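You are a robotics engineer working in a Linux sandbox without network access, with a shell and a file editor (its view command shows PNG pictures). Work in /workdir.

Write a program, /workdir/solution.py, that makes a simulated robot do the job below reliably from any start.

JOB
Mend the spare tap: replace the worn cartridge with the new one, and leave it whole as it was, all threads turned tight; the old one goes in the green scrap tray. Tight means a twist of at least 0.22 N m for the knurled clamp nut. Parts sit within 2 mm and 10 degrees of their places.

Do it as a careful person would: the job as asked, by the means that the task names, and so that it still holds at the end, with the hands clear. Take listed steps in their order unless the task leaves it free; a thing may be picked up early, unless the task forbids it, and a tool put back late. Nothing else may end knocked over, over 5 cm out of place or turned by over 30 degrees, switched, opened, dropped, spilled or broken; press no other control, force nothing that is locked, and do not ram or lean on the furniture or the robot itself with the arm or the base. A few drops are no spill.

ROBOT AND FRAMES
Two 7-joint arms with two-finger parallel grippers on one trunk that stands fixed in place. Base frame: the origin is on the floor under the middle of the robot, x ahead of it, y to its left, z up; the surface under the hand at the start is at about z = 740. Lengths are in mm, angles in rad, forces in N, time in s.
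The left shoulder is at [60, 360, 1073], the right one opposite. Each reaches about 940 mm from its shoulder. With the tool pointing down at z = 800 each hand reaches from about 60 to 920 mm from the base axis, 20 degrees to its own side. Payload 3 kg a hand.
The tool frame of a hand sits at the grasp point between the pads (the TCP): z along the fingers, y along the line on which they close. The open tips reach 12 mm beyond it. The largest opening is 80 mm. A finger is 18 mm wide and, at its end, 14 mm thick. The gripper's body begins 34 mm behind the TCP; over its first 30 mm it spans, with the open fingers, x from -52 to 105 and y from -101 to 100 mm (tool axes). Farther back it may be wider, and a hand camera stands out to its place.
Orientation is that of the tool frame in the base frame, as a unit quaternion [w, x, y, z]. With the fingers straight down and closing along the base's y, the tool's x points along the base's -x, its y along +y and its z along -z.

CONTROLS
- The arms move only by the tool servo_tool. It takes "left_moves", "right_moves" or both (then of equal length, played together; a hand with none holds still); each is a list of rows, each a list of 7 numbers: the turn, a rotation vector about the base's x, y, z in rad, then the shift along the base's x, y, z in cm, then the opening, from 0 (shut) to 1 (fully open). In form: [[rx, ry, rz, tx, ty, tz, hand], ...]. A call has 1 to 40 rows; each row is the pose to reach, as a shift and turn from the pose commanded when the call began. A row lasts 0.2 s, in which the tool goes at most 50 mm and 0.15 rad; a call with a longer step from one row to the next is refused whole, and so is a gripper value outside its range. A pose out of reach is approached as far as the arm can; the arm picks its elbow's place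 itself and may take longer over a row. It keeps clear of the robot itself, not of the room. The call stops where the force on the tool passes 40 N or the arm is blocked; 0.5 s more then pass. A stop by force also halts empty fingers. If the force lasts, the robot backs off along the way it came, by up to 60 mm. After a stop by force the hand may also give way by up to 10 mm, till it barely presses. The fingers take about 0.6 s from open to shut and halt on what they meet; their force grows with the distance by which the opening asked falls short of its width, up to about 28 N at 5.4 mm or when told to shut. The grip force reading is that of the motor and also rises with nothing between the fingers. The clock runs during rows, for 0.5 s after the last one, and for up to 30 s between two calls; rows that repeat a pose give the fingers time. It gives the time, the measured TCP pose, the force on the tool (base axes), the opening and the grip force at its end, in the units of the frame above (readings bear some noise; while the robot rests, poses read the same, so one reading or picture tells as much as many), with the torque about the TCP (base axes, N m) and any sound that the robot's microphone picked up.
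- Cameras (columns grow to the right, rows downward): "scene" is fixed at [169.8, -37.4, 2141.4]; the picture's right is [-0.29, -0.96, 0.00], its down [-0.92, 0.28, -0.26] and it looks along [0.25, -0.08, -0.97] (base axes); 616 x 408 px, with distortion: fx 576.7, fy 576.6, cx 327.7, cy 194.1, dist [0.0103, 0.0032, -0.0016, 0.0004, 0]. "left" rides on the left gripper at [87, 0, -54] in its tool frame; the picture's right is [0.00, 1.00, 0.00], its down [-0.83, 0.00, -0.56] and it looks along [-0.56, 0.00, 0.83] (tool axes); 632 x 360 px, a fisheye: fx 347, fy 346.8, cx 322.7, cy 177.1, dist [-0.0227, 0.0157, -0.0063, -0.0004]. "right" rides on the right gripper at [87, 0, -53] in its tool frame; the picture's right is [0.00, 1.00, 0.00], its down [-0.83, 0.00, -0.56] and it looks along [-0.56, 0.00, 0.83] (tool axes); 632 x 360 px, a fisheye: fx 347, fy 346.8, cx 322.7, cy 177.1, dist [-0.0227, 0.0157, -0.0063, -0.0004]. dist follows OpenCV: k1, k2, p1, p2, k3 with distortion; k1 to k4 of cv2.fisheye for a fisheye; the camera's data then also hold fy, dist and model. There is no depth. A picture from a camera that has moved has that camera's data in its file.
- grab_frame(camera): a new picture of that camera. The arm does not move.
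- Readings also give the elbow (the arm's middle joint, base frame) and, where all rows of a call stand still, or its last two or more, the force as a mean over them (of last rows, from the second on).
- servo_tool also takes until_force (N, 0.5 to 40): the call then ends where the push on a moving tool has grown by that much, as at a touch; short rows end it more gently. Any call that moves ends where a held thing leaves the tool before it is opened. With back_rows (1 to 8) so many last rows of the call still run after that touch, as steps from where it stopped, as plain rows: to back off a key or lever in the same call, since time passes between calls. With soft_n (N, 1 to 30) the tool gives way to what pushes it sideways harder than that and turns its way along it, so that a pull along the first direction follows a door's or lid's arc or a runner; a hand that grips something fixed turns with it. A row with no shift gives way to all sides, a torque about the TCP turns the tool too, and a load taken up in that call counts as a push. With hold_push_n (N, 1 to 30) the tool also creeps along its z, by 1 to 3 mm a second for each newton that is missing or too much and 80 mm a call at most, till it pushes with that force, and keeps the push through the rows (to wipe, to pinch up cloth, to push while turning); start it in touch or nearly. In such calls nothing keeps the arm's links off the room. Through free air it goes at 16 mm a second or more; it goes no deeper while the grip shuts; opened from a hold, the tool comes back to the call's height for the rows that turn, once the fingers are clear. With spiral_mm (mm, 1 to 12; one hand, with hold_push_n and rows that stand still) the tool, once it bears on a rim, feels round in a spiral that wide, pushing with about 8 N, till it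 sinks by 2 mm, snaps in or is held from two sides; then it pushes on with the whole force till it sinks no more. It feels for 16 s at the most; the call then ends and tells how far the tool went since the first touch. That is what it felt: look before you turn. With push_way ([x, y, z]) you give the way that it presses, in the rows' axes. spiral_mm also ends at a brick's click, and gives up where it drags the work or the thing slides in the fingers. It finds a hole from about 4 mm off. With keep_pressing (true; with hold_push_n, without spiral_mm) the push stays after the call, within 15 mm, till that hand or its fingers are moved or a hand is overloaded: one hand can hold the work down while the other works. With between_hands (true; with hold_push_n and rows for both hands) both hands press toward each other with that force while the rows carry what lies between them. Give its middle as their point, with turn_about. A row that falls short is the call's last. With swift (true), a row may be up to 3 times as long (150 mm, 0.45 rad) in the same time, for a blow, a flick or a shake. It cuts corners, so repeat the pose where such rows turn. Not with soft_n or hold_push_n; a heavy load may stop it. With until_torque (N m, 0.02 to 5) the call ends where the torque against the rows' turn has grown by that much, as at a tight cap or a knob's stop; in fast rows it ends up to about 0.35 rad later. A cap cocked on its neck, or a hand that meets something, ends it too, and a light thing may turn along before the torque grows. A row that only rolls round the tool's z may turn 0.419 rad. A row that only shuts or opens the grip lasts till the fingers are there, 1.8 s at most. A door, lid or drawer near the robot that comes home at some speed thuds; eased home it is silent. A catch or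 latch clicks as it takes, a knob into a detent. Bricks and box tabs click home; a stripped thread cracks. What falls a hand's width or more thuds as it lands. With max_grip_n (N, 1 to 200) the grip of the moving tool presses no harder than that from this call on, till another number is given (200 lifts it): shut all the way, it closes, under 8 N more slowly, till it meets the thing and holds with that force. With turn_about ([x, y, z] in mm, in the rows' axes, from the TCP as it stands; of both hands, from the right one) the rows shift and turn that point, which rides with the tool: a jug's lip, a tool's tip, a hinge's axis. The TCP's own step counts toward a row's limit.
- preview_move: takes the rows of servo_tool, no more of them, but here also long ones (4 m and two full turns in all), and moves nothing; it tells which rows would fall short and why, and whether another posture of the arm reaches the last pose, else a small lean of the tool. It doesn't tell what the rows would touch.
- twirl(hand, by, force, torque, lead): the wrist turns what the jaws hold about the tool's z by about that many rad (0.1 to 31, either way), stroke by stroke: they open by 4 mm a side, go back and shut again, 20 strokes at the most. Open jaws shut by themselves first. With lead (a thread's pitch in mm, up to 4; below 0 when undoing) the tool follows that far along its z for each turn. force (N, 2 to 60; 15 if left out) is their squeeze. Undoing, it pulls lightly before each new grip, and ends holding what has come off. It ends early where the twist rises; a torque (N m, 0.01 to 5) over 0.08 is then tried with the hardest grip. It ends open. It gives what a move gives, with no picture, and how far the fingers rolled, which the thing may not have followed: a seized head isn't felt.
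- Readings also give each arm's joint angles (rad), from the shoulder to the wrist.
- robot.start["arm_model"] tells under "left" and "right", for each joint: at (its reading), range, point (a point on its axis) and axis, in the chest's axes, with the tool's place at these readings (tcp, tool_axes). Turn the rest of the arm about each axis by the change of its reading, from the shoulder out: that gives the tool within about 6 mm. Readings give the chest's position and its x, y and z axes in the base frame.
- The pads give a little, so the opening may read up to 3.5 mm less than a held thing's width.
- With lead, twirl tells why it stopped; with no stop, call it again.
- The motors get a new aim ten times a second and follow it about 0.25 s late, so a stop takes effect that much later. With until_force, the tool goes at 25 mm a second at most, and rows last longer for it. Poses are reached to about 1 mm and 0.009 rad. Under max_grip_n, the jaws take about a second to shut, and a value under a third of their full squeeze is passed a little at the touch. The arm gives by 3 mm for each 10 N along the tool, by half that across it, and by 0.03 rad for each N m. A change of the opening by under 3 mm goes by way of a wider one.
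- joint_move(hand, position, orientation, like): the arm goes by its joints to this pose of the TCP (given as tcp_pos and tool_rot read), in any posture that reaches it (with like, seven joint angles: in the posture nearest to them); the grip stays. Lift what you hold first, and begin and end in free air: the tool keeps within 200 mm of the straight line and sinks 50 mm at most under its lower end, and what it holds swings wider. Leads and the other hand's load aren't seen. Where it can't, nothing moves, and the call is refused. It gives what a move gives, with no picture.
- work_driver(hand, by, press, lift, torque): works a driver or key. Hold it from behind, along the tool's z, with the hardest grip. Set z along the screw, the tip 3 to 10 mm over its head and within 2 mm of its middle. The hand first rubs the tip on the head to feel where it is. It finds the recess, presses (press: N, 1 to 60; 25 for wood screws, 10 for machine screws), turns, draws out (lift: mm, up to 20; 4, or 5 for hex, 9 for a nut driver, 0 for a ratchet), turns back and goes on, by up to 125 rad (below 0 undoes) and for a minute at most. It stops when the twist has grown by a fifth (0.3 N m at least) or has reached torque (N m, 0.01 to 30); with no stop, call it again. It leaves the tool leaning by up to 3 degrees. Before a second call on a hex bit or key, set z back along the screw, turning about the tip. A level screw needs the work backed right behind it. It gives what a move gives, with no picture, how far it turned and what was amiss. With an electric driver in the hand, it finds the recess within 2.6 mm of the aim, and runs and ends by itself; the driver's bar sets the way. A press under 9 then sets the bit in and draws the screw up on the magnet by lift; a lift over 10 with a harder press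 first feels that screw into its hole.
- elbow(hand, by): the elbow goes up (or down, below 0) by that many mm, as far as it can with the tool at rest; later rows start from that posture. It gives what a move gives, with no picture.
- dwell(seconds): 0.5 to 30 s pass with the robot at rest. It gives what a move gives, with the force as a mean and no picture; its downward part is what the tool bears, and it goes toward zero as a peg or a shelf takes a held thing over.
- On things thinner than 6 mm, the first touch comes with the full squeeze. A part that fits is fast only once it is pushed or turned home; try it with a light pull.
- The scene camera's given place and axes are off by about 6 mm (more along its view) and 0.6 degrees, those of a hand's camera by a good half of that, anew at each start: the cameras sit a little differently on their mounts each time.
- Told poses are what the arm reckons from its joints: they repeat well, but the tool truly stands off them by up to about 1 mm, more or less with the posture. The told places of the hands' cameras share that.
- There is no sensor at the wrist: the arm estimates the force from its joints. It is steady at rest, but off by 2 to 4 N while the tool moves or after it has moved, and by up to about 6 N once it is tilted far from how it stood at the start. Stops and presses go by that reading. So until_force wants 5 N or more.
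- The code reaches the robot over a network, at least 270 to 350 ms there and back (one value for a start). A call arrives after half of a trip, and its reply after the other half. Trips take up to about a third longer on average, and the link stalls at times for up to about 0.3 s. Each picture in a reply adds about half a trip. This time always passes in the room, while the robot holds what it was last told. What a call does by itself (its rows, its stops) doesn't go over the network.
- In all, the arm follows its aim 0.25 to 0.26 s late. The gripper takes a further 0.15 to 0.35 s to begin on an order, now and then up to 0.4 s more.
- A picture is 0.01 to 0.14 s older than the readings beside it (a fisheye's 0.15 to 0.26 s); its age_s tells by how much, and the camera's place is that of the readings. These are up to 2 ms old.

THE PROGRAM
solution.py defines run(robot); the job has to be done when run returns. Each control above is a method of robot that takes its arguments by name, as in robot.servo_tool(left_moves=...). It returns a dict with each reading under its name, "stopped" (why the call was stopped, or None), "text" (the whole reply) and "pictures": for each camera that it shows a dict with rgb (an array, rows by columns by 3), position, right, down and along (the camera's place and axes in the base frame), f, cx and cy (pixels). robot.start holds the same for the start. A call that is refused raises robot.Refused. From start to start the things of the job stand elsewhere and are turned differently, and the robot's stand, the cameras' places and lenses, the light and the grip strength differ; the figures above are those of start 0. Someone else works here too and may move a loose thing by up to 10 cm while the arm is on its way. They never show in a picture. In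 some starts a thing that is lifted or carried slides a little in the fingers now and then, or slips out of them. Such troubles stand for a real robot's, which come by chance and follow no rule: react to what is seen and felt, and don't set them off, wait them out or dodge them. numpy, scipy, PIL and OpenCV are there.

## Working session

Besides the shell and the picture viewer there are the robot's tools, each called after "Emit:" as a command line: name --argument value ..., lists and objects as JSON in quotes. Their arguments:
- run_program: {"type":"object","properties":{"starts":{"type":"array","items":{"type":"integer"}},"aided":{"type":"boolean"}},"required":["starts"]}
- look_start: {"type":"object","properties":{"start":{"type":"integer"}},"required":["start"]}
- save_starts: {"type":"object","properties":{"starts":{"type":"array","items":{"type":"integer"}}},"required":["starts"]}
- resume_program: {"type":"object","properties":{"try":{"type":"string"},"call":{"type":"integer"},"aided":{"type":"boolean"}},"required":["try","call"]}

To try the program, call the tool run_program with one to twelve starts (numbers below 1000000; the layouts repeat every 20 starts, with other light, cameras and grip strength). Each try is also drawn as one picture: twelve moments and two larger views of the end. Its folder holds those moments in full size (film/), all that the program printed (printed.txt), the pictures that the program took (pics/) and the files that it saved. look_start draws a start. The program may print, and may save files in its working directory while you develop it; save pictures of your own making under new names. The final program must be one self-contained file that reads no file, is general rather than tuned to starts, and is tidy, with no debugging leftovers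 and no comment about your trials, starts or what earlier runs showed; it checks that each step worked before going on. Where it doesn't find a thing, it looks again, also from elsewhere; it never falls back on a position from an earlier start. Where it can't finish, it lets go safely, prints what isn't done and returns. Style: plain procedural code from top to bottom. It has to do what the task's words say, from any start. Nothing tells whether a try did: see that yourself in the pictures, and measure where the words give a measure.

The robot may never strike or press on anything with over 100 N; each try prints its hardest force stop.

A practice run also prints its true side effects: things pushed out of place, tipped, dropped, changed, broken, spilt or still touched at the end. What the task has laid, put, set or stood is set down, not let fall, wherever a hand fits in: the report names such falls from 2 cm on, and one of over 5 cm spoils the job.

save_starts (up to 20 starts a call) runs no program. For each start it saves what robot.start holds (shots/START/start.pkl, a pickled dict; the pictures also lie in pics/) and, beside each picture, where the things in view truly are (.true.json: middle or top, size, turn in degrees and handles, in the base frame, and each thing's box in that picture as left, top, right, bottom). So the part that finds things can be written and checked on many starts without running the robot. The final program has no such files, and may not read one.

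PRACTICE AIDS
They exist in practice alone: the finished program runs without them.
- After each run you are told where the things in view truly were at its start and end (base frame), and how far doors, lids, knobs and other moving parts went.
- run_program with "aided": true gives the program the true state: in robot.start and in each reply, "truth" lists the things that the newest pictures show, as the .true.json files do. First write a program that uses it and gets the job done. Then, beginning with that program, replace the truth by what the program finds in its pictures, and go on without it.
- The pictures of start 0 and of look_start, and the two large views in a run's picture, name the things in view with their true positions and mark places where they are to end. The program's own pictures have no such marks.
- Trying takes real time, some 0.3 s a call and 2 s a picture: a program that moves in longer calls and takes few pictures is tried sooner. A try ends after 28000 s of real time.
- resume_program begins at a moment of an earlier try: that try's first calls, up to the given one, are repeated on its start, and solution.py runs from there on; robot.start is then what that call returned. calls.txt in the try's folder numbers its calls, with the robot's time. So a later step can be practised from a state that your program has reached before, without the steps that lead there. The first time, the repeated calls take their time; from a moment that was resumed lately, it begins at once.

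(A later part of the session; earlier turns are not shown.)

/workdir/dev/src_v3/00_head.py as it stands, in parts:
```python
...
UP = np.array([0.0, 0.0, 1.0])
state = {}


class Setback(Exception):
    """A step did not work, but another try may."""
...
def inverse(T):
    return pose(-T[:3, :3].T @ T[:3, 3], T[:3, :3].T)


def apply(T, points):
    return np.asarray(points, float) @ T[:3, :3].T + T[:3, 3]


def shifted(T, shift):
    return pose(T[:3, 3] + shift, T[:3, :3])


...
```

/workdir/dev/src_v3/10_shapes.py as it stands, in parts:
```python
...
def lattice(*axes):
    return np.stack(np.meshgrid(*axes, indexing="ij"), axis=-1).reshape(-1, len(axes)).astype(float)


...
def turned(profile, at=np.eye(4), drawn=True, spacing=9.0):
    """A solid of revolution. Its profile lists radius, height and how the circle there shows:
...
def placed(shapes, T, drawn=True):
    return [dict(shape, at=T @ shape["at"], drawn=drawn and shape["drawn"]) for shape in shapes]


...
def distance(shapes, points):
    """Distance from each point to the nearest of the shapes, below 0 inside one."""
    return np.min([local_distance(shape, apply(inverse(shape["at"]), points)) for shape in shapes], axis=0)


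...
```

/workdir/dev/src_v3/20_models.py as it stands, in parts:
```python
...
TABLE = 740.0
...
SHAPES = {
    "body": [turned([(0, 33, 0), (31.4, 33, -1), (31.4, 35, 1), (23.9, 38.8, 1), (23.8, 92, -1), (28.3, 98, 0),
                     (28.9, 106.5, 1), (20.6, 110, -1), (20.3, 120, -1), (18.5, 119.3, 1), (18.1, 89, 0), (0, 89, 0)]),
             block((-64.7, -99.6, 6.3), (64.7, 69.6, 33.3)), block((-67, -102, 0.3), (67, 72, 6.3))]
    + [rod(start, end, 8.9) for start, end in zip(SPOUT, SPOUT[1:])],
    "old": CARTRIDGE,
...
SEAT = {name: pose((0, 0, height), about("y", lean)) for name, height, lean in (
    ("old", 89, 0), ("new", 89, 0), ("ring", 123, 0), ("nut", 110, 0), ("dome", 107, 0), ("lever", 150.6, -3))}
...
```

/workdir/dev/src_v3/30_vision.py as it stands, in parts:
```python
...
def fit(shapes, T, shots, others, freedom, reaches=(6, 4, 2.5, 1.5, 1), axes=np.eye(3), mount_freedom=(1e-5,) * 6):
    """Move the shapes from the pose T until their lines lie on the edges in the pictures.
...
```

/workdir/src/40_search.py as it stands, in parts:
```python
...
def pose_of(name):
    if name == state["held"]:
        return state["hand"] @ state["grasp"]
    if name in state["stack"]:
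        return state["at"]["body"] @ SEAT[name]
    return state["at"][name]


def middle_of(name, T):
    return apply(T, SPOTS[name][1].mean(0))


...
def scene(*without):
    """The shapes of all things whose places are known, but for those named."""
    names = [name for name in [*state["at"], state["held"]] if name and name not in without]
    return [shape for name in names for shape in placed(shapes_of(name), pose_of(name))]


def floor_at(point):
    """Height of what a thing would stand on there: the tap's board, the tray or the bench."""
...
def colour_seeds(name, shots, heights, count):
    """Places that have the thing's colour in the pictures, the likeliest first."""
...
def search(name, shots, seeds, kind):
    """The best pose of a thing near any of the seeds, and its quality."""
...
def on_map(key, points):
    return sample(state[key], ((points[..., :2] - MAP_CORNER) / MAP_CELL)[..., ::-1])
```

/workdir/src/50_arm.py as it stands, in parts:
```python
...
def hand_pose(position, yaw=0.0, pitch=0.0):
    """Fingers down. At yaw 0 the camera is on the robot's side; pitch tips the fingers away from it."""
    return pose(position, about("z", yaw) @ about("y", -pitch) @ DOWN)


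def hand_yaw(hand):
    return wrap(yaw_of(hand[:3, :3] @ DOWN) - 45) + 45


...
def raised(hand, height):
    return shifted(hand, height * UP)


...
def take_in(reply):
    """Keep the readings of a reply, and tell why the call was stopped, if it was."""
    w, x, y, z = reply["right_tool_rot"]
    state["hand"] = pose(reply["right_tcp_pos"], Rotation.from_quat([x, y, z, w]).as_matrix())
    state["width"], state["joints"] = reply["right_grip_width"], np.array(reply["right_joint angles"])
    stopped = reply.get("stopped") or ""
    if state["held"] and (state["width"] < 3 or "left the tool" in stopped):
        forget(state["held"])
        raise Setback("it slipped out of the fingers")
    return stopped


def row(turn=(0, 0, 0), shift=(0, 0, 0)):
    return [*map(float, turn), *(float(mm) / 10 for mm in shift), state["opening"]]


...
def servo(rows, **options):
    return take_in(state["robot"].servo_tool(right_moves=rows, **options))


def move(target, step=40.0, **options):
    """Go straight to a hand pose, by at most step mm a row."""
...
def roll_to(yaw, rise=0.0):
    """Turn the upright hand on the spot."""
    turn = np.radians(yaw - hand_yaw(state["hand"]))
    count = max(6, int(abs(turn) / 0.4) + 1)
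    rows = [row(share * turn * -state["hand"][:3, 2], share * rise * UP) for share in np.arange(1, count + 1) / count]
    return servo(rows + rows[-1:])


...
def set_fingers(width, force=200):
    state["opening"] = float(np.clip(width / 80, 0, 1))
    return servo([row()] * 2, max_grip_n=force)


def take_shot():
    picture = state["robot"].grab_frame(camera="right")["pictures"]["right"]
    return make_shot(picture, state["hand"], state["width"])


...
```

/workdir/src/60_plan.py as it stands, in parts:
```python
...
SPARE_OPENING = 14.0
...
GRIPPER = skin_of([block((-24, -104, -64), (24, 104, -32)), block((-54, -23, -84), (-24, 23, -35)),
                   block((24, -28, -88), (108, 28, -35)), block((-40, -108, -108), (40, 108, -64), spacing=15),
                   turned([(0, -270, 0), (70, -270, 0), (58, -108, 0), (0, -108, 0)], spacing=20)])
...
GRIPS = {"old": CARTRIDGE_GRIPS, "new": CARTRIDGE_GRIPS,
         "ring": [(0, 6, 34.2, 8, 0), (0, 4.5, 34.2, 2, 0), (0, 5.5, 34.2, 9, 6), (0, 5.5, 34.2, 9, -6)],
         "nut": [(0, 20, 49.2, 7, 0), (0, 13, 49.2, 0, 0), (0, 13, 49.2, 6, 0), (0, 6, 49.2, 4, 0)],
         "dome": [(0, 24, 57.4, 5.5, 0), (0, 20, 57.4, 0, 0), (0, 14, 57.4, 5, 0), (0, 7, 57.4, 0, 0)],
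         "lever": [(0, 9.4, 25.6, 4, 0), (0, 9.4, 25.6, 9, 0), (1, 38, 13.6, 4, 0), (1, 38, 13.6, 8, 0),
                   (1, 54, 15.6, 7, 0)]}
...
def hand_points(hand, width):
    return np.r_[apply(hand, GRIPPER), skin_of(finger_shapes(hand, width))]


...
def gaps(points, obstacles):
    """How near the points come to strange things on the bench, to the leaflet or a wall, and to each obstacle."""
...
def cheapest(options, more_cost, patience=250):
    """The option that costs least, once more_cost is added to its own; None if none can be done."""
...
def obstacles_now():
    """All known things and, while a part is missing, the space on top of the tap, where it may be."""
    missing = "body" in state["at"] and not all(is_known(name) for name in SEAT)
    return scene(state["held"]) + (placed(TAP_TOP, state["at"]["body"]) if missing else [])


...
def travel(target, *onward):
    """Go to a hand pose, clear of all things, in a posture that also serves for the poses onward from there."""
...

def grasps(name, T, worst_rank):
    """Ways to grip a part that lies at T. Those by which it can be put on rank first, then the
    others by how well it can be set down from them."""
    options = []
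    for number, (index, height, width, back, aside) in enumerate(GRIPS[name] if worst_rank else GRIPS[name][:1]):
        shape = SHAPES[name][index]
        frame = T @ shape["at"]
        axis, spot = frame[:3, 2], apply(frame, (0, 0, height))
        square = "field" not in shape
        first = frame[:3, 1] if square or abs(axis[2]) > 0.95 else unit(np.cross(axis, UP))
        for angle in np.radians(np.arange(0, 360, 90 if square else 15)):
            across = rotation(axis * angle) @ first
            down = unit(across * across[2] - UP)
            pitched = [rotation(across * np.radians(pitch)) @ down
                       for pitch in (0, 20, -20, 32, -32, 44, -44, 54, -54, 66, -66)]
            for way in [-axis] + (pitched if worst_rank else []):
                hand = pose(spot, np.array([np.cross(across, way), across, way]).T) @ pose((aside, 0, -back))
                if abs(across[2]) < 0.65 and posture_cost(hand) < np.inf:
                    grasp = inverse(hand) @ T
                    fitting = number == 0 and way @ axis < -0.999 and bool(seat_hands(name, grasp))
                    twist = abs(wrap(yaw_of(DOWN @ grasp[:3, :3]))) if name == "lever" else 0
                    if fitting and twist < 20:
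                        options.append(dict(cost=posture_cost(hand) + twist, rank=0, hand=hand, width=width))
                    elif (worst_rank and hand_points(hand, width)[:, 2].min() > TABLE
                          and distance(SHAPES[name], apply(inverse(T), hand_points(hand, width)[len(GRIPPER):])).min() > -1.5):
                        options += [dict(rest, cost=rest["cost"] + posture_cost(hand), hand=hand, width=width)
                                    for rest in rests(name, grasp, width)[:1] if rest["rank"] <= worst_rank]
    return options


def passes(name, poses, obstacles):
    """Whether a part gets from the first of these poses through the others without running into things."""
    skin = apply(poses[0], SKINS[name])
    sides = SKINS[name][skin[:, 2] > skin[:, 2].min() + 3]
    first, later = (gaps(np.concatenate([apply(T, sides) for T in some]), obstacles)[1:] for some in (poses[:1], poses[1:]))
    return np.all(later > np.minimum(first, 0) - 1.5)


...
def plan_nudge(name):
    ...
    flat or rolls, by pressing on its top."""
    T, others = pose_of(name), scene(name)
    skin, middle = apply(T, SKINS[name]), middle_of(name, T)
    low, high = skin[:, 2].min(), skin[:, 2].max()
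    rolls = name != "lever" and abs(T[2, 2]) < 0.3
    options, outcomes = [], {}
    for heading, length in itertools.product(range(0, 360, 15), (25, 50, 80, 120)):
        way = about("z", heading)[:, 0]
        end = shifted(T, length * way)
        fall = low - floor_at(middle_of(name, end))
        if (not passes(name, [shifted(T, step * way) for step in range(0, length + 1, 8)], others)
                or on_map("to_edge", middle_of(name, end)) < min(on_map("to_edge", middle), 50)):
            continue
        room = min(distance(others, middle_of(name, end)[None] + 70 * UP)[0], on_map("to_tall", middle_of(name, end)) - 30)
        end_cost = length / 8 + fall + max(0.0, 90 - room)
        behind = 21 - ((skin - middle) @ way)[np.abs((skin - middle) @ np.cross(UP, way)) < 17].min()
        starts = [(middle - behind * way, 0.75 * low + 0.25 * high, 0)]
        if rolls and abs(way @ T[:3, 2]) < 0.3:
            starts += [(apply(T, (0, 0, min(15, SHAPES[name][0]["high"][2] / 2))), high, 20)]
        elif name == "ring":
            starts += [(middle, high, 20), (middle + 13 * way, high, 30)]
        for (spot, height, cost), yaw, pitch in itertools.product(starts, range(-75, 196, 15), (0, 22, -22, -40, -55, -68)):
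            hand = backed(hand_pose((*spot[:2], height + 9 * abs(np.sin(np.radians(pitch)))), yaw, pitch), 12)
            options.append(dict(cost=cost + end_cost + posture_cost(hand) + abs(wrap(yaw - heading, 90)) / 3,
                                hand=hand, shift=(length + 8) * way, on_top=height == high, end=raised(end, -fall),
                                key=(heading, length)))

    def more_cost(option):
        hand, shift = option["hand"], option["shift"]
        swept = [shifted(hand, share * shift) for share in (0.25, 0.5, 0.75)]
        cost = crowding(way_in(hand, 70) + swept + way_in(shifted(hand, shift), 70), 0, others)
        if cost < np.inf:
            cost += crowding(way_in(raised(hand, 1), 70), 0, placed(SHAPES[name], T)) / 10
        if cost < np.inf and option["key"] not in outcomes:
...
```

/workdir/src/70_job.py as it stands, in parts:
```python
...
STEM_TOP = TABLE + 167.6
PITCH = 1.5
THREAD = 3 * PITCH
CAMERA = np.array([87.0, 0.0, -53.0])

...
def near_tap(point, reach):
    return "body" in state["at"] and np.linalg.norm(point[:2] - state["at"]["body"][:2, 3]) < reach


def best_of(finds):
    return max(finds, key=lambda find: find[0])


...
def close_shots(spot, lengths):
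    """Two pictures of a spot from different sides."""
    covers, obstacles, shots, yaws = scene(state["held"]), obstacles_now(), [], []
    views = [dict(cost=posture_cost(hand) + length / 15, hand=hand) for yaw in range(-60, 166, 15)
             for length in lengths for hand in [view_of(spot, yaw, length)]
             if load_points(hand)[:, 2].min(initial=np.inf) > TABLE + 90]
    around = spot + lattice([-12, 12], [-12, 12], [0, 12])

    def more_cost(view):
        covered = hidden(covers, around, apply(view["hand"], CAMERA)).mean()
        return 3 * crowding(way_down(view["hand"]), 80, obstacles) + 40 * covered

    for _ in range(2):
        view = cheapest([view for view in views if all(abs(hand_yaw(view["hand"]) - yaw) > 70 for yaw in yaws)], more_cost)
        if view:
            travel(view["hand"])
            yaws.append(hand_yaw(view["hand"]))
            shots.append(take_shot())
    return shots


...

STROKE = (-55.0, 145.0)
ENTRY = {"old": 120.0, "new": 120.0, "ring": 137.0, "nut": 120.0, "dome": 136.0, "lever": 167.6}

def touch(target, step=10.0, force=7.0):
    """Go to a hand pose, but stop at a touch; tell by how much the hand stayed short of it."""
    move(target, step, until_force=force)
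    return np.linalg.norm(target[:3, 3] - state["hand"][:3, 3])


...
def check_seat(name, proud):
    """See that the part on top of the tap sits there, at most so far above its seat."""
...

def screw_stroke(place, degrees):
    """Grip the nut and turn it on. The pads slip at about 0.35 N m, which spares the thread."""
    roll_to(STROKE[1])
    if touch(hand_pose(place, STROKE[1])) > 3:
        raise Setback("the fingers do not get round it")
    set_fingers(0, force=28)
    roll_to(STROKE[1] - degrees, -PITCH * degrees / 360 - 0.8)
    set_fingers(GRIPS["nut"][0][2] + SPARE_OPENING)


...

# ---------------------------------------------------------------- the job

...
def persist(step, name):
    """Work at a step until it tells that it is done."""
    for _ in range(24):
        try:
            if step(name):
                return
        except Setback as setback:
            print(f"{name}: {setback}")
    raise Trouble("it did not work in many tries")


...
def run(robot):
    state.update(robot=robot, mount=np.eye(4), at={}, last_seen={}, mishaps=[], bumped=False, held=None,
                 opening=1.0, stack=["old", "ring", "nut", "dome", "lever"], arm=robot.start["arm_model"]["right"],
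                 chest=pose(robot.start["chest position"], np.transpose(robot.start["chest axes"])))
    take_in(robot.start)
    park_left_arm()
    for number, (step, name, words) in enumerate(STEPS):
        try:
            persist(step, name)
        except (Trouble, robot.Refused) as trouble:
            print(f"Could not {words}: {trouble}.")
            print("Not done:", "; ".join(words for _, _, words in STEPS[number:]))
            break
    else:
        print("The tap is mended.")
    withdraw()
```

```bash
cd /workdir && awk 'length>120 {print FILENAME":"FNR": "$0}' src/*.py; cat src/*.py > /tmp/s.py; python3 - <<'E'
import re,ast
s=open('/tmp/s.py').read(); t=ast.parse(s)
names=[n.name for n in t.body if isinstance(n,(ast.FunctionDef,ast.ClassDef))]+[x.id for n in t.body if isinstance(n,ast.Assign) for tg in n.targets for x in ast.walk(tg) if isinstance(x,ast.Name)]
print([n for n in names if len(re.findall(r'\b'+n+r'\b',s))<2]); print(sorted(set(re.findall(r'state\["(\w+)"\]',s))))
E
for s in 4 6 11 12; do grep -A60 "# tighten" runs/028_start$s/log.txt | grep -A4 "twist" | cut -c1-175 | sed 's/q\[.*el=[-0-9]*//'; done
```

```text
src/20_models.py:6: CARTRIDGE = [turned([(0, 0, 0), (17.1, 0.2, 1), (17, 14, 1), (17.2, 33.5, 1), (11.9, 34, 1), (12.1, 47.2, 1), (0, 48, 0)]),
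src/60_plan.py:211:                           and distance(SHAPES[name], apply(inverse(T), hand_points(hand, width)[len(GRIPPER):])).min() > -1.5):
src/60_plan.py:221:     first, later = (gaps(np.concatenate([apply(T, sides) for T in some]), obstacles)[1:] for some in (poses[:1], poses[1:]))
src/60_plan.py:258:         room = min(distance(others, middle_of(name, end)[None] + 70 * UP)[0], on_map("to_tall", middle_of(name, end)) - 30)
src/60_plan.py:266:         for (spot, height, cost), yaw, pitch in itertools.product(starts, range(-75, 196, 15), (0, 22, -22, -40, -55, -68)):
src/60_plan.py:304:     return [(np.linalg.norm(offset), apply(state["at"]["tray"], offset)) for offset in lattice([-10, 0, 10], [-10, 0, 10], [4])]
src/70_job.py:34:             score, tap = best_of(search(name, [shot], colour_seeds(name, [shot], [100], 3), "standing") for shot in shots)
src/70_job.py:78:         view = cheapest([view for view in views if all(abs(hand_yaw(view["hand"]) - yaw) > 70 for yaw in yaws)], more_cost)
src/70_job.py:110:             spots = [middle_of(name, state["at"]["body"] @ SEAT[name]), np.array([*spots[0][:2], floor_at(spots[0]) + 12])]
src/70_job.py:131:         if all(np.linalg.norm(spot - other) > 25 for other in tried) and (name == "body" or near_tap(spot, 480)) and on_map("to_tall", spot) > -10:
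src/70_job.py:392:     T = fit(SHAPES[name], raised(seat, proud), [shot], scene(), (0.1, 0.1, 5, 0.01, 0.02, 0.05 if name == "lever" else 1e-5))
['run']
['arm', 'at', 'bumped', 'chest', 'fitting', 'grasp', 'hand', 'held', 'joints', 'last_seen', 'mishaps', 'mount', 'opening', 'robot', 'stack', 'turning_place', 'width', 'wood']
     t=443 [ 560.3 -186.7  876.5] y45 t0 F[0.6, -1.1, -1.1] Tz-0.05 w75.4  STOP the twist at the wrist rose to the torque asked fo
     t=445 [ 560.3 -186.4  876.8] y145 t0 F[0.4, -0.1, -0.4] Tz0.01 w63.5   
     t=446 [ 559.8 -187.6  876.6] y145 t0 F[-0.1, 1.5, -0.9] Tz-0.01 w63.5   
     t=448 [ 560.  -187.3  876.7] y145 t0 F[3.2, 2.2, 2.1] Tz-0.12 w50.0   
     t=450 [ 559.6 -188.   875.9] y86 t0 F[-0.5, -0.5, 0.7] Tz0.28 w49.9   
     t=427 [ 559.8 -186.5  876.6] y39 t1 F[0.2, 0.3, 1.0] Tz0.12 w64.4  STOP the twist at the wrist rose to the torque asked for 
     t=430 [ 559.  -186.4  876.8] y145 t1 F[-1.0, 1.2, -0.4] Tz0.01 w63.2   
     t=431 [ 559.7 -187.2  876. ] y145 t0 F[-0.3, 1.5, 1.3] Tz0.06 w63.2   
     t=433 [ 560.4 -187.4  876.2] y145 t0 F[0.5, 4.8, 0.7] Tz0.15 w49.9   
     t=436 [ 559.1 -187.9  875.3] y85 t0 F[-3.8, 0.2, 0.1] Tz0.26 w49.9   
     t=430 [ 559.4 -187.2  876.5] y51 t0 F[0.2, -1.8, -0.1] Tz0.05 w64.4  STOP the twist at the wrist rose to the torque asked for
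     t=432 [ 559.1 -187.5  876.5] y145 t0 F[0.6, -1.7, 0.0] Tz-0.07 w63.4   
     t=433 [ 559.8 -186.7  876.7] y145 t0 F[0.2, -1.9, -1.3] Tz-0.04 w63.4   
     t=436 [ 559.7 -186.8  876.7] y145 t0 F[1.1, -0.8, -0.5] Tz-0.03 w50.0   
     t=438 [ 559.7 -186.3  875.7] y85 t0 F[-0.4, -2.8, 1.0] Tz0.36 w49.5   
     t=404 [ 509.8 -186.2  875.7] y47 t0 F[-0.9, 1.2, 0.0] Tz0.03 w75.6  STOP the twist at the wrist rose to the torque asked for 
     t=406 [ 509.9 -185.9  876. ] y145 t0 F[-0.5, 1.0, -0.9] Tz-0.05 w63.4   
     t=407 [ 509.8 -186.1  875.9] y145 t0 F[-0.4, 1.3, -1.1] Tz-0.02 w63.4   
     t=409 [ 509.3 -186.2  876.8] y145 t0 F[0.7, 2.6, -1.5] Tz0.17 w50.0   
     t=412 [ 509.4 -186.8  876.4] y86 t0 F[-3.1, -0.7, 2.0] Tz0.41 w49.7   
```

```bash
cd /workdir && for f in runs/02[2-9]*/log.txt; do grep -A7 "twist at the wrist" $f | grep "t=" | sed 's/.*Tz//; s/ w.*//' | tr '\n' ' '; grep -A7 "twist at the wrist" $f | grep "t=" | head -1 | awk '{print $0}' | grep -o " y[-0-9]* " | tr '\n' ' '; echo $f; done | grep " y"; grep -B12 "twist at the wrist" runs/028_start6/log.txt | cut -c1-90
```

```text
0.08 -0.07 -0.08 0.06 0.18 0.07 -0.10  y45  runs/022_start1/log.txt
0.02 -0.02 0.02 0.10 0.18 0.12 0.01  y109  runs/022_start3/log.txt
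0.15 -0.04 0.03 0.20 0.24 0.02 0.01  y45  runs/022_start5/log.txt
0.12 -0.05 0.09 -0.13 0.32 0.08 -0.06  y35  runs/026_start8/log.txt
0.05 -0.07 -0.04 -0.03 0.36 -0.06 -0.05  y51  runs/028_start11/log.txt
0.03 -0.05 -0.02 0.17 0.41 -0.02 -0.08  y47  runs/028_start12/log.txt
-0.05 0.01 -0.01 -0.12 0.28 -0.01 -0.11  y45  runs/028_start4/log.txt
0.12 0.01 0.06 0.15 0.26 -0.02 -0.02  y39  runs/028_start6/log.txt
0.00 0.31 0.30 0.32 0.47 0.06 0.02  y47  runs/029_start10/log.txt
0.17 0.15 0.09 0.19 0.36 0.09 0.06  y49  runs/029_start14/log.txt
-0.24 -0.23 -0.22 -0.39 0.14 -0.02 -0.15  y52  runs/029_start9/log.txt
     t=386 [ 559.9 -186.9  878.2] y-56 t0 F[0.2, 0.6, -0.3] Tz0.01 w62.8 q[ 0.4  0.3 -0.1 
     t=389 [ 559.3 -188.1  877.7] y145 t1 F[0.9, -0.3, 0.4] Tz0.03 w62.8 q[-0.1  0.3  0.4 
     t=390 [ 559.7 -186.4  879. ] y145 t0 F[0.5, -0.9, -0.1] Tz-0.05 w62.8 q[-0.1  0.3  0.
     t=393 [ 559.6 -186.6  878.9] y145 t0 F[0.6, -0.7, 0.9] Tz0.03 w49.9 q[-0.1  0.3  0.4 
     t=396 [ 559.8 -186.7  878.1] y-55 t0 F[-0.9, 0.3, 3.2] Tz-0.04 w49.9 q[ 0.4  0.3 -0.1
     t=397 [ 559.8 -186.9  877. ] y-55 t0 F[-0.8, 0.4, 0.7] Tz0.01 w64.0 q[ 0.4  0.3 -0.1 
     t=400 [ 559.4 -187.3  877.3] y145 t0 F[-0.1, 0.9, -0.8] Tz0.01 w64.0 q[-0.1  0.3  0.4
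     t=402 [ 559.5 -187.2  877.4] y145 t0 F[-0.6, 0.8, -0.1] Tz0.01 w64.0 q[-0.1  0.3  0.4
     t=404 [ 559.8 -186.8  877.5] y145 t0 F[-1.8, -0.9, 3.2] Tz0.04 w49.9 q[-0.1  0.3  0.4
     t=407 [ 559.8 -186.9  876.6] y-55 t0 F[0.5, 1.2, 0.7] Tz0.04 w49.9 q[ 0.4  0.3 -0.1  
     t=409 [ 559.8 -187.   876.6] y-55 t1 F[-0.7, 0.3, 1.3] Tz0.08 w63.2 q[ 0.4  0.3 -0.1 
     t=412 [ 559.7 -186.9  876.5] y145 t1 F[-0.6, 0.5, 0.1] Tz0.03 w63.2 q[-0.1  0.3  0.4 
     t=427 [ 559.8 -186.5  876.6] y39 t1 F[0.2, 0.3, 1.0] Tz0.12 w64.4 q[ 0.2  0.3  0.2  2
```

```bash
cd /workdir && head -30 dev/c3.py dev/c4.py dev/c2.py | cut -c1-170; grep -n "^@.*put_back nut" runs/028_start6/log.txt runs/028_start12/log.txt; grep -A1 "twist at the wrist" runs/028_start6/log.txt | head -1 | cut -c100-; grep -n twirl runs/028_start6/calls.txt | cut -c1-400
```

```text
==> dev/c3.py <==
def begin(robot):
    state.update(robot=robot,mount=np.eye(4),at={},last_seen={},held=None,stack=[],opening=min(1.0,robot.start['right_grip_width']/80)); take_in(robot.start)
def run(robot):
    begin(robot)
    try:
        take_shot(); c=np.array(KN['nut']['centre'],float); c[2]=877
        set_fingers(64)
        if state['hand'][2,3]>890: move(hand_pose([*c[:2],930],145))
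        move(hand_pose(c,145),10); out=['start %d'%KN['nut']['yaw']]
        for n in (6,6,10,14,18,22,26,200,200):
            state['opening']=0; servo([row()]*2,max_grip_n=n); ts=[]
            for k in range(6):
                servo([row((0,0,-np.radians(3.75*(i+1)))) for i in range(4)]); ts.append(state['reply']['right_torque'][2])
            gf=state['reply']['right_grasp_force']
            set_fingers(64); take_shot(); y=KN['nut']['yaw']; ts2=[]
            for k in range(4):
                servo([row((0,0,-np.radians(3.75*(i+1)))) for i in range(4)]); ts2.append(state['reply']['right_torque'][2])
            out.append('N%d(%.0f): yaw %d T %.2f free %.2f'%(n,gf,y,np.mean(ts[2:]),np.mean(ts2)))
            roll_to(145); move(hand_pose(c,145))
        print(' | '.join(out))
    finally: dump()

==> dev/c4.py <==
def begin(robot):
    state.update(robot=robot,mount=np.eye(4),at={},last_seen={},held=None,stack=[],opening=0.0 if robot.start['right_grasp_force']>5 else min(1.0,robot.start['right_grip_
def tuck(goal=-0.2):
    q=np.array(state['reply']['right_joint angles']); d=q[2]-goal
    like=q+d*np.array([1,0,-1,0,0,0,0])
    x,y,z,w=Rotation.from_matrix(state['hand'][:3,:3]).as_quat()
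    log('tuck',like)
    take_in(state['robot'].joint_move(hand='right',position=state['hand'][:3,3].tolist(),orientation=[w,x,y,z],like=like.tolist()))
def run(robot):
    begin(robot)
    try:
        move(hand_pose((430,-347,949),30),30); tuck(); move(hand_pose((430,-347,820),30),30)
        move(hand_pose((430,-347,949),30),30)
        move(hand_pose((510,-187,949),30),30)
        move(hand_pose((590,-367,949),10),30)
        move(hand_pose((590,-367,820),10),30)
        move(hand_pose((590,-367,949),10),30)
        move(hand_pose((510,-187,949),145),30); 
        move(hand_pose((510,-187,1000),145),30);move(hand_pose((510,-187,949),145),30); roll_to(-55);
        move(hand_pose((570,20,949),30),30); move(hand_pose((570,20,840),30),30); move(hand_pose((570,20,949),30),30)
        move(hand_pose((510,-187,949),145),30); 
        move(hand_pose((590,-367,949),10),30); tuck()
        move(hand_pose((590,-367,820),10),30)
        move(hand_pose((590,-367,949),10),30)
        move(hand_pose((430,-347,949),30),30); move(hand_pose((430,-347,820),30),30)
    finally: dump()

==> dev/c2.py <==
def run(robot):
    begin(robot)
    try:
        park_left_arm()
        def el(by):
            r=robot.elbow(hand='right',by=by); take_in(r); log('elbow',by,r['right_elbow'],r['text'].split('chest axes')[-1][60:260].replace('\n',' | '))
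        move(hand_pose((450,-270,1120),0,-15)); el(150)
        move(hand_pose((560,-187,1000),0)); el(150)
        move(hand_pose((560,-187,1000),130)); el(150)
        move(hand_pose((560,-187,1000),-50)); 
        move(hand_pose((560,-187,1000),130)); 
        move(hand_pose((500,-390,1000),90)); el(150)
        move(hand_pose((500,-390,850),90)); el(150)
        move(hand_pose((500,-390,1000),0)); el(150)
        move(hand_pose((500,-390,850),0)); el(150)
        move(hand_pose((500,-390,1000),0)); 
        move(hand_pose((520,-100,1020),0)); 
        for p in ((450,-350),(450,-50),(600,-350),(600,-50)):
            line=[]
            for yaw in range(-90,211,30):
                s=''
                for pitch in (-50,-35,30):
                    start=state['hand']; way=between(start,hand_pose((*p,900),yaw,pitch),80)[::-2][::-1]+[hand_pose((*p,765),yaw,pitch)]
                    # unwrapped
                    rows=[row(turn_between(start,h),h[:3,3]-start[:3,3]) for h in way]
                    try: q=robot.preview_move(right_moves=rows); s+='Y' if 'every row' in q['text'] else '.'
                    except Exception as e: s+='E'; log(str(e)[:200])
                line.append('%d:%s'%(yaw,s))
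            log(p,' '.join(line))
        move(hand_pose((520,-100,1020),90)); el(150)
runs/028_start6/log.txt:234:@ 153 put_back nut
runs/028_start6/log.txt:260:@ 169 put_back nut
runs/028_start12/log.txt:230:@ 149 put_back nut
runs/028_start12/log.txt:256:@ 165 put_back nut
0.6 -0.3] el=-321 STOP the twist at the wrist rose to the torque asked for 
198:198 427.2 s twirl
```

```bash
cd /workdir && python3 - <<'E'
def sub(f,a,b):
    f='src/'+f
    s=open(f).read(); assert s.count(a)==1,(f,a,s.count(a)); open(f,'w').write(s.replace(a,b))
s=open('src/70_job.py').read()
a=s.index('def screw_stroke('); b=s.index('# ---------------------------------------------------------------- the job')
s=s[:a]+'''def reach_round_nut(place):
    """Wind the open hand back to the start of a stroke, with the nut between the fingers."""
    roll_to(STROKE[1])
    if touch(hand_pose(place, STROKE[1])) > 3:
        raise Setback("the fingers do not get round it")


def twist_in_turning():
    """Turn the hand on in short steps, and tell the mean twist against that in N m."""
    twists = []
    for _ in range(6):
        servo([row((0, 0, -0.065 * count)) for count in range(1, 5)])
        twists.append(state["twist"])
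    return np.mean(twists[1:])


def tighten():
    """Run the nut down its thread and turn it until it is tight. The pads slip before the thread could strip."""
    _, height, width, back, _ = GRIPS["nut"][0]
    place, turns = apply(pose_of("nut"), (0, 0, height + back)), (STROKE[1] - STROKE[0]) / 360
    state["opening"] = (width + SPARE_OPENING) / 80
    travel(hand_pose(place + 50 * UP, STROKE[1]))
    for stroke in range(5):
        reach_round_nut(place + (THREAD - stroke * turns * PITCH) * UP)
        set_fingers(0, force=NUT_GRIP)
        roll_to(STROKE[0], -turns * PITCH - 0.8)
        set_fingers(width + SPARE_OPENING)
    for _ in range(6):
        reach_round_nut(place)
        take_in(state["robot"].twirl(hand="right", by=3.0, force=NUT_GRIP, torque=TIGHT + 0.06, lead=PITCH))
        reach_round_nut(place)
        idle = twist_in_turning()
        set_fingers(0, force=NUT_GRIP)
        twist = twist_in_turning() - idle
        set_fingers(width + SPARE_OPENING)
        if twist >= TIGHT:
            break
    move(raised(state["hand"], 50), 15.0)
    check_seat("nut", 0.0)
    print(f"The clamp nut holds a twist of {twist:.2f} N m.")
    return twist >= TIGHT


'''+s[b:]
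open('src/70_job.py','w').write(s)
sub('70_job.py','''PITCH = 1.5
THREAD = 3 * PITCH
''','''PITCH = 1.5
THREAD = 3 * PITCH
''')
sub('70_job.py','''STROKE = (-55.0, 145.0)
ENTRY =''','''TIGHT = 0.22
NUT_GRIP = 28.0
STROKE = (-55.0, 145.0)  # the hand's yaws between which it turns the nut

# The height above the bench at which each part, coming down, first meets the tap.
ENTRY =''')
sub('50_arm.py','''    stopped = reply.get("stopped") or ""
''','''    state["twist"] = reply["right_torque"][2]
    stopped = reply.get("stopped") or ""
''')
sub('20_models.py','''CARTRIDGE = [turned([(0, 0, 0), (17.1, 0.2, 1), (17, 14, 1), (17.2, 33.5, 1), (11.9, 34, 1), (12.1, 47.2, 1), (0, 48, 0)]),
''','''CARTRIDGE = [turned([(0, 0, 0), (17.1, 0.2, 1), (17, 14, 1), (17.2, 33.5, 1), (11.9, 34, 1), (12.1, 47.2, 1),
                     (0, 48, 0)]),
''')
sub('60_plan.py','''                    elif (worst_rank and hand_points(hand, width)[:, 2].min() > TABLE
                          and distance(SHAPES[name], apply(inverse(T), hand_points(hand, width)[len(GRIPPER):])).min() > -1.5):
''','''                    elif worst_rank and can_close(name, T, hand, width):
''')
sub('60_plan.py','''def grasps(name, T, worst_rank):''','''def can_close(name, T, hand, width):
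    """Whether the fingers shut to this width on a part at T without meeting the bench or more of the part."""
    points = hand_points(hand, width)
    return points[:, 2].min() > TABLE and distance(placed(SHAPES[name], T), points[len(GRIPPER):]).min() > -1.5


def grasps(name, T, worst_rank):''')
sub('60_plan.py','''    first, later = (gaps(np.concatenate([apply(T, sides) for T in some]), obstacles)[1:] for some in (poses[:1], poses[1:]))
''','''    first = gaps(apply(poses[0], sides), obstacles)[1:]
    later = gaps(np.concatenate([apply(T, sides) for T in poses[1:]]), obstacles)[1:]
''')
sub('60_plan.py','''        end = shifted(T, length * way)
        fall = low - floor_at(middle_of(name, end))
        if (not passes(name, [shifted(T, step * way) for step in range(0, length + 1, 8)], others)
                or on_map("to_edge", middle_of(name, end)) < min(on_map("to_edge", middle), 50)):
            continue
        room = min(distance(others, middle_of(name, end)[None] + 70 * UP)[0], on_map("to_tall", middle_of(name, end)) - 30)
''','''        goal = middle + length * way
        if (not passes(name, [shifted(T, step * way) for step in range(0, length + 1, 8)], others)
                or on_map("to_edge", goal) < min(on_map("to_edge", middle), 50)):
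            continue
        fall = low - floor_at(goal)
        room = min(distance(others, [goal + 70 * UP])[0], on_map("to_tall", goal) - 30)
''')
sub('60_plan.py','''        for (spot, height, cost), yaw, pitch in itertools.product(starts, range(-75, 196, 15), (0, 22, -22, -40, -55, -68)):
''','''        pitches = (0, 22, -22, -40, -55, -68)
        for (spot, height, cost), yaw, pitch in itertools.product(starts, range(-75, 196, 15), pitches):
''')
sub('60_plan.py','''                                hand=hand, shift=(length + 8) * way, on_top=height == high, end=raised(end, -fall),
                                key=(heading, length)))''','''                                hand=hand, shift=(length + 8) * way, on_top=height == high,
                                end=shifted(T, length * way - fall * UP), key=(heading, length)))''')
sub('60_plan.py','''    return [(np.linalg.norm(offset), apply(state["at"]["tray"], offset)) for offset in lattice([-10, 0, 10], [-10, 0, 10], [4])]
''','''    offsets = lattice([-10, 0, 10], [-10, 0, 10], [4])
    return [(np.linalg.norm(offset), apply(state["at"]["tray"], offset)) for offset in offsets]
''')
sub('70_job.py','''            score, tap = best_of(search(name, [shot], colour_seeds(name, [shot], [100], 3), "standing") for shot in shots)
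''','''            score, tap = best_of(search(name, [shot], colour_seeds(name, [shot], [100], 3), "standing")
                                 for shot in shots)
''')
sub('70_job.py','''        view = cheapest([view for view in views if all(abs(hand_yaw(view["hand"]) - yaw) > 70 for yaw in yaws)], more_cost)
        if view:
            travel(view["hand"])
            yaws.append(hand_yaw(view["hand"]))
            shots.append(take_shot())
''','''        best = cheapest(views, more_cost)
        if best:
            travel(best["hand"])
            shots.append(take_shot())
            views = [view for view in views if abs(hand_yaw(view["hand"]) - hand_yaw(best["hand"])) > 70]
''')
sub('70_job.py','''    covers, obstacles, shots, yaws = scene(state["held"]), obstacles_now(), [], []''','''    covers, obstacles, shots = scene(state["held"]), obstacles_now(), []''')
sub('70_job.py','''            spots = [middle_of(name, state["at"]["body"] @ SEAT[name]), np.array([*spots[0][:2], floor_at(spots[0]) + 12])]
''','''            below = np.array([*spots[0][:2], floor_at(spots[0]) + 12])
            spots = [middle_of(name, state["at"]["body"] @ SEAT[name]), below]
''')
sub('70_job.py','''        if all(np.linalg.norm(spot - other) > 25 for other in tried) and (name == "body" or near_tap(spot, 480)) and on_map("to_tall", spot) > -10:
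''','''        possible = (name == "body" or near_tap(spot, 480)) and on_map("to_tall", spot) > -10
        if possible and all(np.linalg.norm(spot - other) > 25 for other in tried):
''')
sub('70_job.py','''    T = fit(SHAPES[name], raised(seat, proud), [shot], scene(), (0.1, 0.1, 5, 0.01, 0.02, 0.05 if name == "lever" else 1e-5))
''','''    freedom = (0.1, 0.1, 5, 0.01, 0.02, 0.05 if name == "lever" else 1e-5)
    T = fit(SHAPES[name], raised(seat, proud), [shot], scene(), freedom)
''')
sub('70_job.py','''        except Setback as setback:
''','''        except (Setback, state["robot"].Refused) as setback:
''')
sub('70_job.py','''        except (Trouble, robot.Refused) as trouble:''','''        except Trouble as trouble:''')
sub('00_head.py','''state = {}
''','''
# What the program knows as it goes:
#   robot, arm, chest            the robot, its right arm's model and its chest's pose
#   hand, width, joints, twist   the newest readings; opening is what the fingers are told
#   mount, wood                  corrections for the camera's seat and for the colour of the light
#   at, stack, last_seen         poses of loose things, names of the parts on the tap, last poses of missing things
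#   held, grasp, fitting         the part in the hand, its pose there, and whether it can be put on like that
#   to_clutter, to_edge, to_tall charts of the distance to strange things, the bench's edge, the leaflet or a wall
#   turning_place                a place beside the tap above which the hand has room to turn
#   mishaps, bumped              hand poses that did not work, and whether the last move ran into something
state = {}
''')
E
awk 'length>120 {print FILENAME":"FNR": "$0}' src/*.py; dev/build.sh dev/hook.py
```

```text
1852 solution.py
```

Emit:
run_program --starts '[15,17,18,19,30,31]' --aided true

```text
start 15: the program ran to its end; ended at 554 s after 270 calls; force stops 0; side effects: none; picture: runs/030_start15/film.png
truly, at the start (base frame, mm): new cartridge middle [505.0, -156.0, 779.0], turned -176.0 degrees; spare tap lever middle [576.0, -187.0, 902.0], turned -90.0 degrees; brass dome middle [610.0, -187.0, 869.0], turned -90.0 degrees; green scrap tray top [692.0, -25.0, 744.0], turned -28.0 degrees; knurled hub nut middle [665.0, 128.0, 749.0], turned -90.0 degrees; salt cap middle [755.0, 178.0, 756.0], turned -90.0 degrees; blue jet middle [575.0, 158.0, 757.0], turned -90.0 degrees; salt strainer middle [665.0, 198.0, 756.0], turned -90.0 degrees; white jet middle [575.0, 203.0, 757.0], turned -90.0 degrees; blue jet middle [535.0, 158.0, 757.0], turned -90.0 degrees; green scrap tray middle [692.0, -25.0, 754.0], turned -28.0 degrees; white jet middle [535.0, 203.0, 757.0], turned -90.0 degrees; white jet middle [575.0, 248.0, 757.0], turned -90.0 degrees; pump cover middle [755.0, 273.0, 757.0], turned -90.0 degrees; jet holder middle [555.0, 203.0, 747.0], turned -90.0 degrees; pump impeller middle [665.0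, 278.0, 754.0], turned -90.0 degrees
truly, at the end (base frame, mm): new cartridge middle [610.0, -186.0, 868.0], turned -90.0 degrees; spare tap lever middle [576.0, -186.0, 902.0], turned -90.0 degrees; brass dome middle [610.0, -187.0, 869.0], turned -90.0 degrees; worn cartridge middle [690.0, -24.0, 783.0], turned -60.0 degrees; green scrap tray top [692.0, -25.0, 744.0], turned -28.0 degrees; tap leaflet middle [849.0, -219.0, 888.0], turned -92.0 degrees; green scrap tray middle [692.0, -25.0, 754.0], turned -28.0 degrees; spare tap body middle [610.0, -225.0, 808.0], turned -90.0 degrees; knurled hub nut middle [665.0, 128.0, 749.0], turned -90.0 degrees; blue jet middle [575.0, 158.0, 757.0], turned -90.0 degrees; salt cap middle [755.0, 178.0, 756.0], turned -90.0 degrees; blue jet middle [535.0, 158.0, 757.0], turned -90.0 degrees; salt strainer middle [665.0, 198.0, 756.0], turned -90.0 degrees; white jet middle [575.0, 203.0, 757.0], turned -90.0 degrees; white jet middle [535.0, 203.0, 757.0], turned -90.0 degrees; jet holder middle [555.0, 203.0, 747.0], turned -90.0 degrees
The clamp nut holds a twist of 0.29 N m.
lever: it slipped out of the fingers
The tap is mended.

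start 17: the program ran to its end; ended at 507 s after 255 calls; force stops 0; side effects: none; picture: runs/030_start17/film.png
truly, at the start (base frame, mm): new cartridge middle [598.0, -86.0, 779.0], turned -100.0 degrees; spare tap lever middle [426.0, -187.0, 902.0], turned -90.0 degrees; brass dome middle [460.0, -187.0, 869.0], turned -90.0 degrees; green scrap tray top [415.0, -22.0, 744.0], turned -90.0 degrees; tap leaflet middle [710.0, -227.0, 888.0], turned -89.0 degrees; blue jet middle [385.0, 158.0, 757.0], turned -90.0 degrees; green scrap tray middle [415.0, -22.0, 754.0], turned -90.0 degrees; blue jet middle [425.0, 158.0, 757.0], turned -90.0 degrees; white jet middle [385.0, 203.0, 757.0], turned -90.0 degrees; white jet middle [425.0, 203.0, 757.0], turned -90.0 degrees; jet holder middle [405.0, 203.0, 747.0], turned -90.0 degrees; spare tap body middle [460.0, -225.0, 808.0], turned -90.0 degrees; white jet middle [385.0, 248.0, 757.0], turned -90.0 degrees; knurled hub nut middle [515.0, 128.0, 749.0], turned -90.0 degrees; white jet middle [425.0, 248.0, 757.0], turned -90.0 degrees; salt strainer middle [515.0, 198.0, 756.0], turned -90.0 degrees
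truly, at the end (base frame, mm): new cartridge middle [460.0, -187.0, 868.0], turned -90.0 degrees; spare tap lever middle [426.0, -187.0, 902.0], turned -90.0 degrees; brass dome middle [460.0, -187.0, 869.0], turned -75.0 degrees; worn cartridge middle [417.0, -25.0, 783.0], turned -60.0 degrees; green scrap tray top [415.0, -22.0, 744.0], turned -90.0 degrees; green scrap tray middle [415.0, -22.0, 754.0], turned -90.0 degrees; spare tap body middle [460.0, -225.0, 808.0], turned -90.0 degrees; blue jet middle [425.0, 158.0, 757.0], turned -90.0 degrees; blue jet middle [385.0, 158.0, 757.0], turned -90.0 degrees; knurled hub nut middle [515.0, 128.0, 749.0], turned -90.0 degrees; tap leaflet middle [710.0, -227.0, 888.0], turned -89.0 degrees; white jet middle [425.0, 203.0, 757.0], turned -90.0 degrees; white jet middle [385.0, 203.0, 757.0], turned -90.0 degrees; jet holder middle [405.0, 203.0, 747.0], turned -90.0 degrees; salt strainer middle [515.0, 198.0, 756.0], turned -90.0 degrees; salt cap middle [605.0, 178.0, 756.0], turned -90.0 degrees
The clamp nut holds a twist of 0.23 N m.
The tap is mended.

start 18: the program ran to its end; ended at 524 s after 257 calls; force stops 0; side effects: none; picture: runs/030_start18/film.png
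truly, at the start (base frame, mm): new cartridge middle [577.0, 7.0, 779.0], turned -108.0 degrees; spare tap lever middle [426.0, -187.0, 902.0], turned -90.0 degrees; brass dome middle [460.0, -187.0, 869.0], turned -90.0 degrees; green scrap tray top [449.0, 9.0, 744.0], turned 70.0 degrees; tap leaflet middle [652.0, -273.0, 888.0], turned -101.0 degrees; salt cap middle [605.0, 178.0, 756.0], turned -90.0 degrees; spare tap body middle [460.0, -225.0, 808.0], turned -90.0 degrees; pump cover middle [605.0, 273.0, 757.0], turned -90.0 degrees; knurled hub nut middle [515.0, 128.0, 749.0], turned -90.0 degrees; salt strainer middle [515.0, 198.0, 756.0], turned -90.0 degrees
truly, at the end (base frame, mm): new cartridge middle [459.0, -186.0, 868.0], turned -89.0 degrees; spare tap lever middle [426.0, -187.0, 902.0], turned -89.0 degrees; brass dome middle [459.0, -187.0, 869.0], turned -89.0 degrees; worn cartridge middle [449.0, 8.0, 783.0], turned -60.0 degrees; green scrap tray top [449.0, 9.0, 744.0], turned 70.0 degrees; green scrap tray middle [449.0, 9.0, 754.0], turned 70.0 degrees; spare tap body middle [459.0, -225.0, 808.0], turned -90.0 degrees; blue jet middle [425.0, 158.0, 757.0], turned -90.0 degrees; knurled hub nut middle [515.0, 128.0, 749.0], turned -90.0 degrees; blue jet middle [385.0, 158.0, 757.0], turned -90.0 degrees; white jet middle [425.0, 203.0, 757.0], turned -90.0 degrees; white jet middle [385.0, 203.0, 757.0], turned -90.0 degrees; tap leaflet middle [652.0, -273.0, 888.0], turned -101.0 degrees; salt strainer middle [515.0, 198.0, 756.0], turned -90.0 degrees; jet holder middle [405.0, 203.0, 747.0], turned -90.0 degrees; salt cap middle [605.0, 178.0, 756.0], turned -90.0 degrees
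The clamp nut holds a twist of 0.37 N m.
The tap is mended.

start 19: the program ran to its end; ended at 541 s after 271 calls; force stops 0; side effects: none; picture: runs/030_start19/film.png
truly, at the start (base frame, mm): new cartridge middle [633.0, -34.0, 779.0], turned 88.0 degrees; spare tap lever middle [526.0, -187.0, 902.0], turned -90.0 degrees; brass dome middle [560.0, -187.0, 869.0], turned -90.0 degrees; green scrap tray top [515.0, -22.0, 744.0], turned -90.0 degrees; tap leaflet middle [725.0, -305.0, 888.0], turned -95.0 degrees; blue jet middle [485.0, 158.0, 757.0], turned -90.0 degrees; green scrap tray middle [515.0, -22.0, 754.0], turned -90.0 degrees; spare tap body middle [560.0, -225.0, 808.0], turned -90.0 degrees; blue jet middle [525.0, 158.0, 757.0], turned -90.0 degrees; white jet middle [485.0, 203.0, 757.0], turned -90.0 degrees; white jet middle [525.0, 203.0, 757.0], turned -90.0 degrees; jet holder middle [505.0, 203.0, 747.0], turned -90.0 degrees; white jet middle [485.0, 248.0, 757.0], turned -90.0 degrees; knurled hub nut middle [615.0, 128.0, 749.0], turned -90.0 degrees; white jet middle [525.0, 248.0, 757.0], turned -90.0 degrees; salt strainer middle [615.0, 198.0, 756.0], turned -90.0 degrees
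truly, at the end (base frame, mm): new cartridge middle [560.0, -187.0, 868.0], turned 91.0 degrees; spare tap lever middle [526.0, -187.0, 902.0], turned -89.0 degrees; brass dome middle [559.0, -187.0, 869.0], turned -88.0 degrees; worn cartridge middle [515.0, -23.0, 783.0], turned -60.0 degrees; green scrap tray top [515.0, -22.0, 744.0], turned -90.0 degrees; green scrap tray middle [515.0, -22.0, 754.0], turned -90.0 degrees; spare tap body middle [560.0, -225.0, 808.0], turned -90.0 degrees; blue jet middle [525.0, 158.0, 757.0], turned -90.0 degrees; blue jet middle [485.0, 158.0, 757.0], turned -90.0 degrees; knurled hub nut middle [615.0, 128.0, 749.0], turned -90.0 degrees; tap leaflet middle [725.0, -305.0, 888.0], turned -95.0 degrees; white jet middle [525.0, 203.0, 757.0], turned -90.0 degrees; white jet middle [485.0, 203.0, 757.0], turned -90.0 degrees; jet holder middle [505.0, 203.0, 747.0], turned -90.0 degrees; salt strainer middle [615.0, 198.0, 756.0], turned -90.0 degrees; salt cap middle [705.0, 178.0, 756.0], turned -90.0 degrees
dome: it slipped out of the fingers
nut: it slid in the fingers
The clamp nut holds a twist of 0.26 N m.
The tap is mended.

start 30: the program ran to its end; ended at 576 s after 288 calls; force stops 0; side effects: none; picture: runs/030_start30/film.png
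truly, at the start (base frame, mm): new cartridge middle [602.0, -148.0, 779.0], turned 116.0 degrees; spare tap lever middle [426.0, -187.0, 902.0], turned -90.0 degrees; brass dome middle [460.0, -187.0, 869.0], turned -90.0 degrees; green scrap tray top [437.0, -18.0, 744.0], turned 2.0 degrees; spare tap body middle [460.0, -225.0, 808.0], turned -90.0 degrees; blue jet middle [385.0, 158.0, 757.0], turned -90.0 degrees; blue jet middle [425.0, 158.0, 757.0], turned -90.0 degrees; green scrap tray middle [437.0, -18.0, 754.0], turned 2.0 degrees; tap leaflet middle [729.0, -212.0, 888.0], turned -87.0 degrees; white jet middle [385.0, 203.0, 757.0], turned -90.0 degrees; white jet middle [425.0, 203.0, 757.0], turned -90.0 degrees; jet holder middle [405.0, 203.0, 747.0], turned -90.0 degrees; white jet middle [385.0, 248.0, 757.0], turned -90.0 degrees; knurled hub nut middle [515.0, 128.0, 749.0], turned -90.0 degrees; white jet middle [425.0, 248.0, 757.0], turned -90.0 degrees
truly, at the end (base frame, mm): new cartridge middle [460.0, -187.0, 868.0], turned 91.0 degrees; spare tap lever middle [427.0, -188.0, 902.0], turned -89.0 degrees; brass dome middle [460.0, -187.0, 869.0], turned -90.0 degrees; worn cartridge middle [437.0, -19.0, 783.0], turned -60.0 degrees; green scrap tray top [437.0, -18.0, 744.0], turned 2.0 degrees; green scrap tray middle [437.0, -18.0, 754.0], turned 2.0 degrees; spare tap body middle [460.0, -225.0, 808.0], turned -90.0 degrees; blue jet middle [425.0, 158.0, 757.0], turned -90.0 degrees; knurled hub nut middle [515.0, 128.0, 749.0], turned -90.0 degrees; blue jet middle [385.0, 158.0, 757.0], turned -90.0 degrees; tap leaflet middle [729.0, -212.0, 888.0], turned -87.0 degrees; white jet middle [425.0, 203.0, 757.0], turned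 -90.0 degrees; white jet middle [385.0, 203.0, 757.0], turned -90.0 degrees; jet holder middle [405.0, 203.0, 747.0], turned -90.0 degrees; salt strainer middle [515.0, 198.0, 756.0], turned -90.0 degrees; salt cap middle [605.0, 178.0, 756.0], turned -90.0 degrees
The clamp nut holds a twist of 0.30 N m.
The tap is mended.

start 31: the program ran to its end; ended at 529 s after 259 calls; force stops 0; side effects: none; picture: runs/030_start31/film.png
truly, at the start (base frame, mm): new cartridge middle [663.0, -28.0, 779.0], turned 104.0 degrees; spare tap lever middle [526.0, -187.0, 902.0], turned -90.0 degrees; brass dome middle [560.0, -187.0, 869.0], turned -90.0 degrees; green scrap tray top [515.0, -22.0, 744.0], turned -90.0 degrees; blue jet middle [525.0, 158.0, 757.0], turned -90.0 degrees; blue jet middle [485.0, 158.0, 757.0], turned -90.0 degrees; knurled hub nut middle [615.0, 128.0, 749.0], turned -90.0 degrees; white jet middle [525.0, 203.0, 757.0], turned -90.0 degrees; white jet middle [485.0, 203.0, 757.0], turned -90.0 degrees; salt strainer middle [615.0, 198.0, 756.0], turned -90.0 degrees; white jet middle [525.0, 248.0, 757.0], turned -90.0 degrees; salt cap middle [705.0, 178.0, 756.0], turned -90.0 degrees; jet holder middle [505.0, 203.0, 747.0], turned -90.0 degrees; white jet middle [485.0, 248.0, 757.0], turned -90.0 degrees; green scrap tray middle [515.0, -22.0, 754.0], turned -90.0 degrees; pump impeller middle [615.0, 278.0, 754.0], turned -90.0 degrees
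truly, at the end (base frame, mm): new cartridge middle [560.0, -187.0, 868.0], turned 91.0 degrees; spare tap lever middle [527.0, -188.0, 902.0], turned -89.0 degrees; brass dome middle [560.0, -187.0, 869.0], turned -75.0 degrees; worn cartridge middle [515.0, -22.0, 783.0], turned -60.0 degrees; green scrap tray top [515.0, -22.0, 744.0], turned -90.0 degrees; green scrap tray middle [515.0, -22.0, 754.0], turned -90.0 degrees; spare tap body middle [560.0, -225.0, 808.0], turned -90.0 degrees; blue jet middle [525.0, 158.0, 757.0], turned -90.0 degrees; blue jet middle [485.0, 158.0, 757.0], turned -90.0 degrees; knurled hub nut middle [615.0, 128.0, 749.0], turned -90.0 degrees; white jet middle [525.0, 203.0, 757.0], turned -90.0 degrees; white jet middle [485.0, 203.0, 757.0], turned -90.0 degrees; tap leaflet middle [831.0, -194.0, 888.0], turned -90.0 degrees; jet holder middle [505.0, 203.0, 747.0], turned -90.0 degrees; salt strainer middle [615.0, 198.0, 756.0], turned -90.0 degrees; salt cap middle [705.0, 178.0, 756.0], turned -90.0 degrees
The clamp nut holds a twist of 0.27 N m.
The tap is mended.
```

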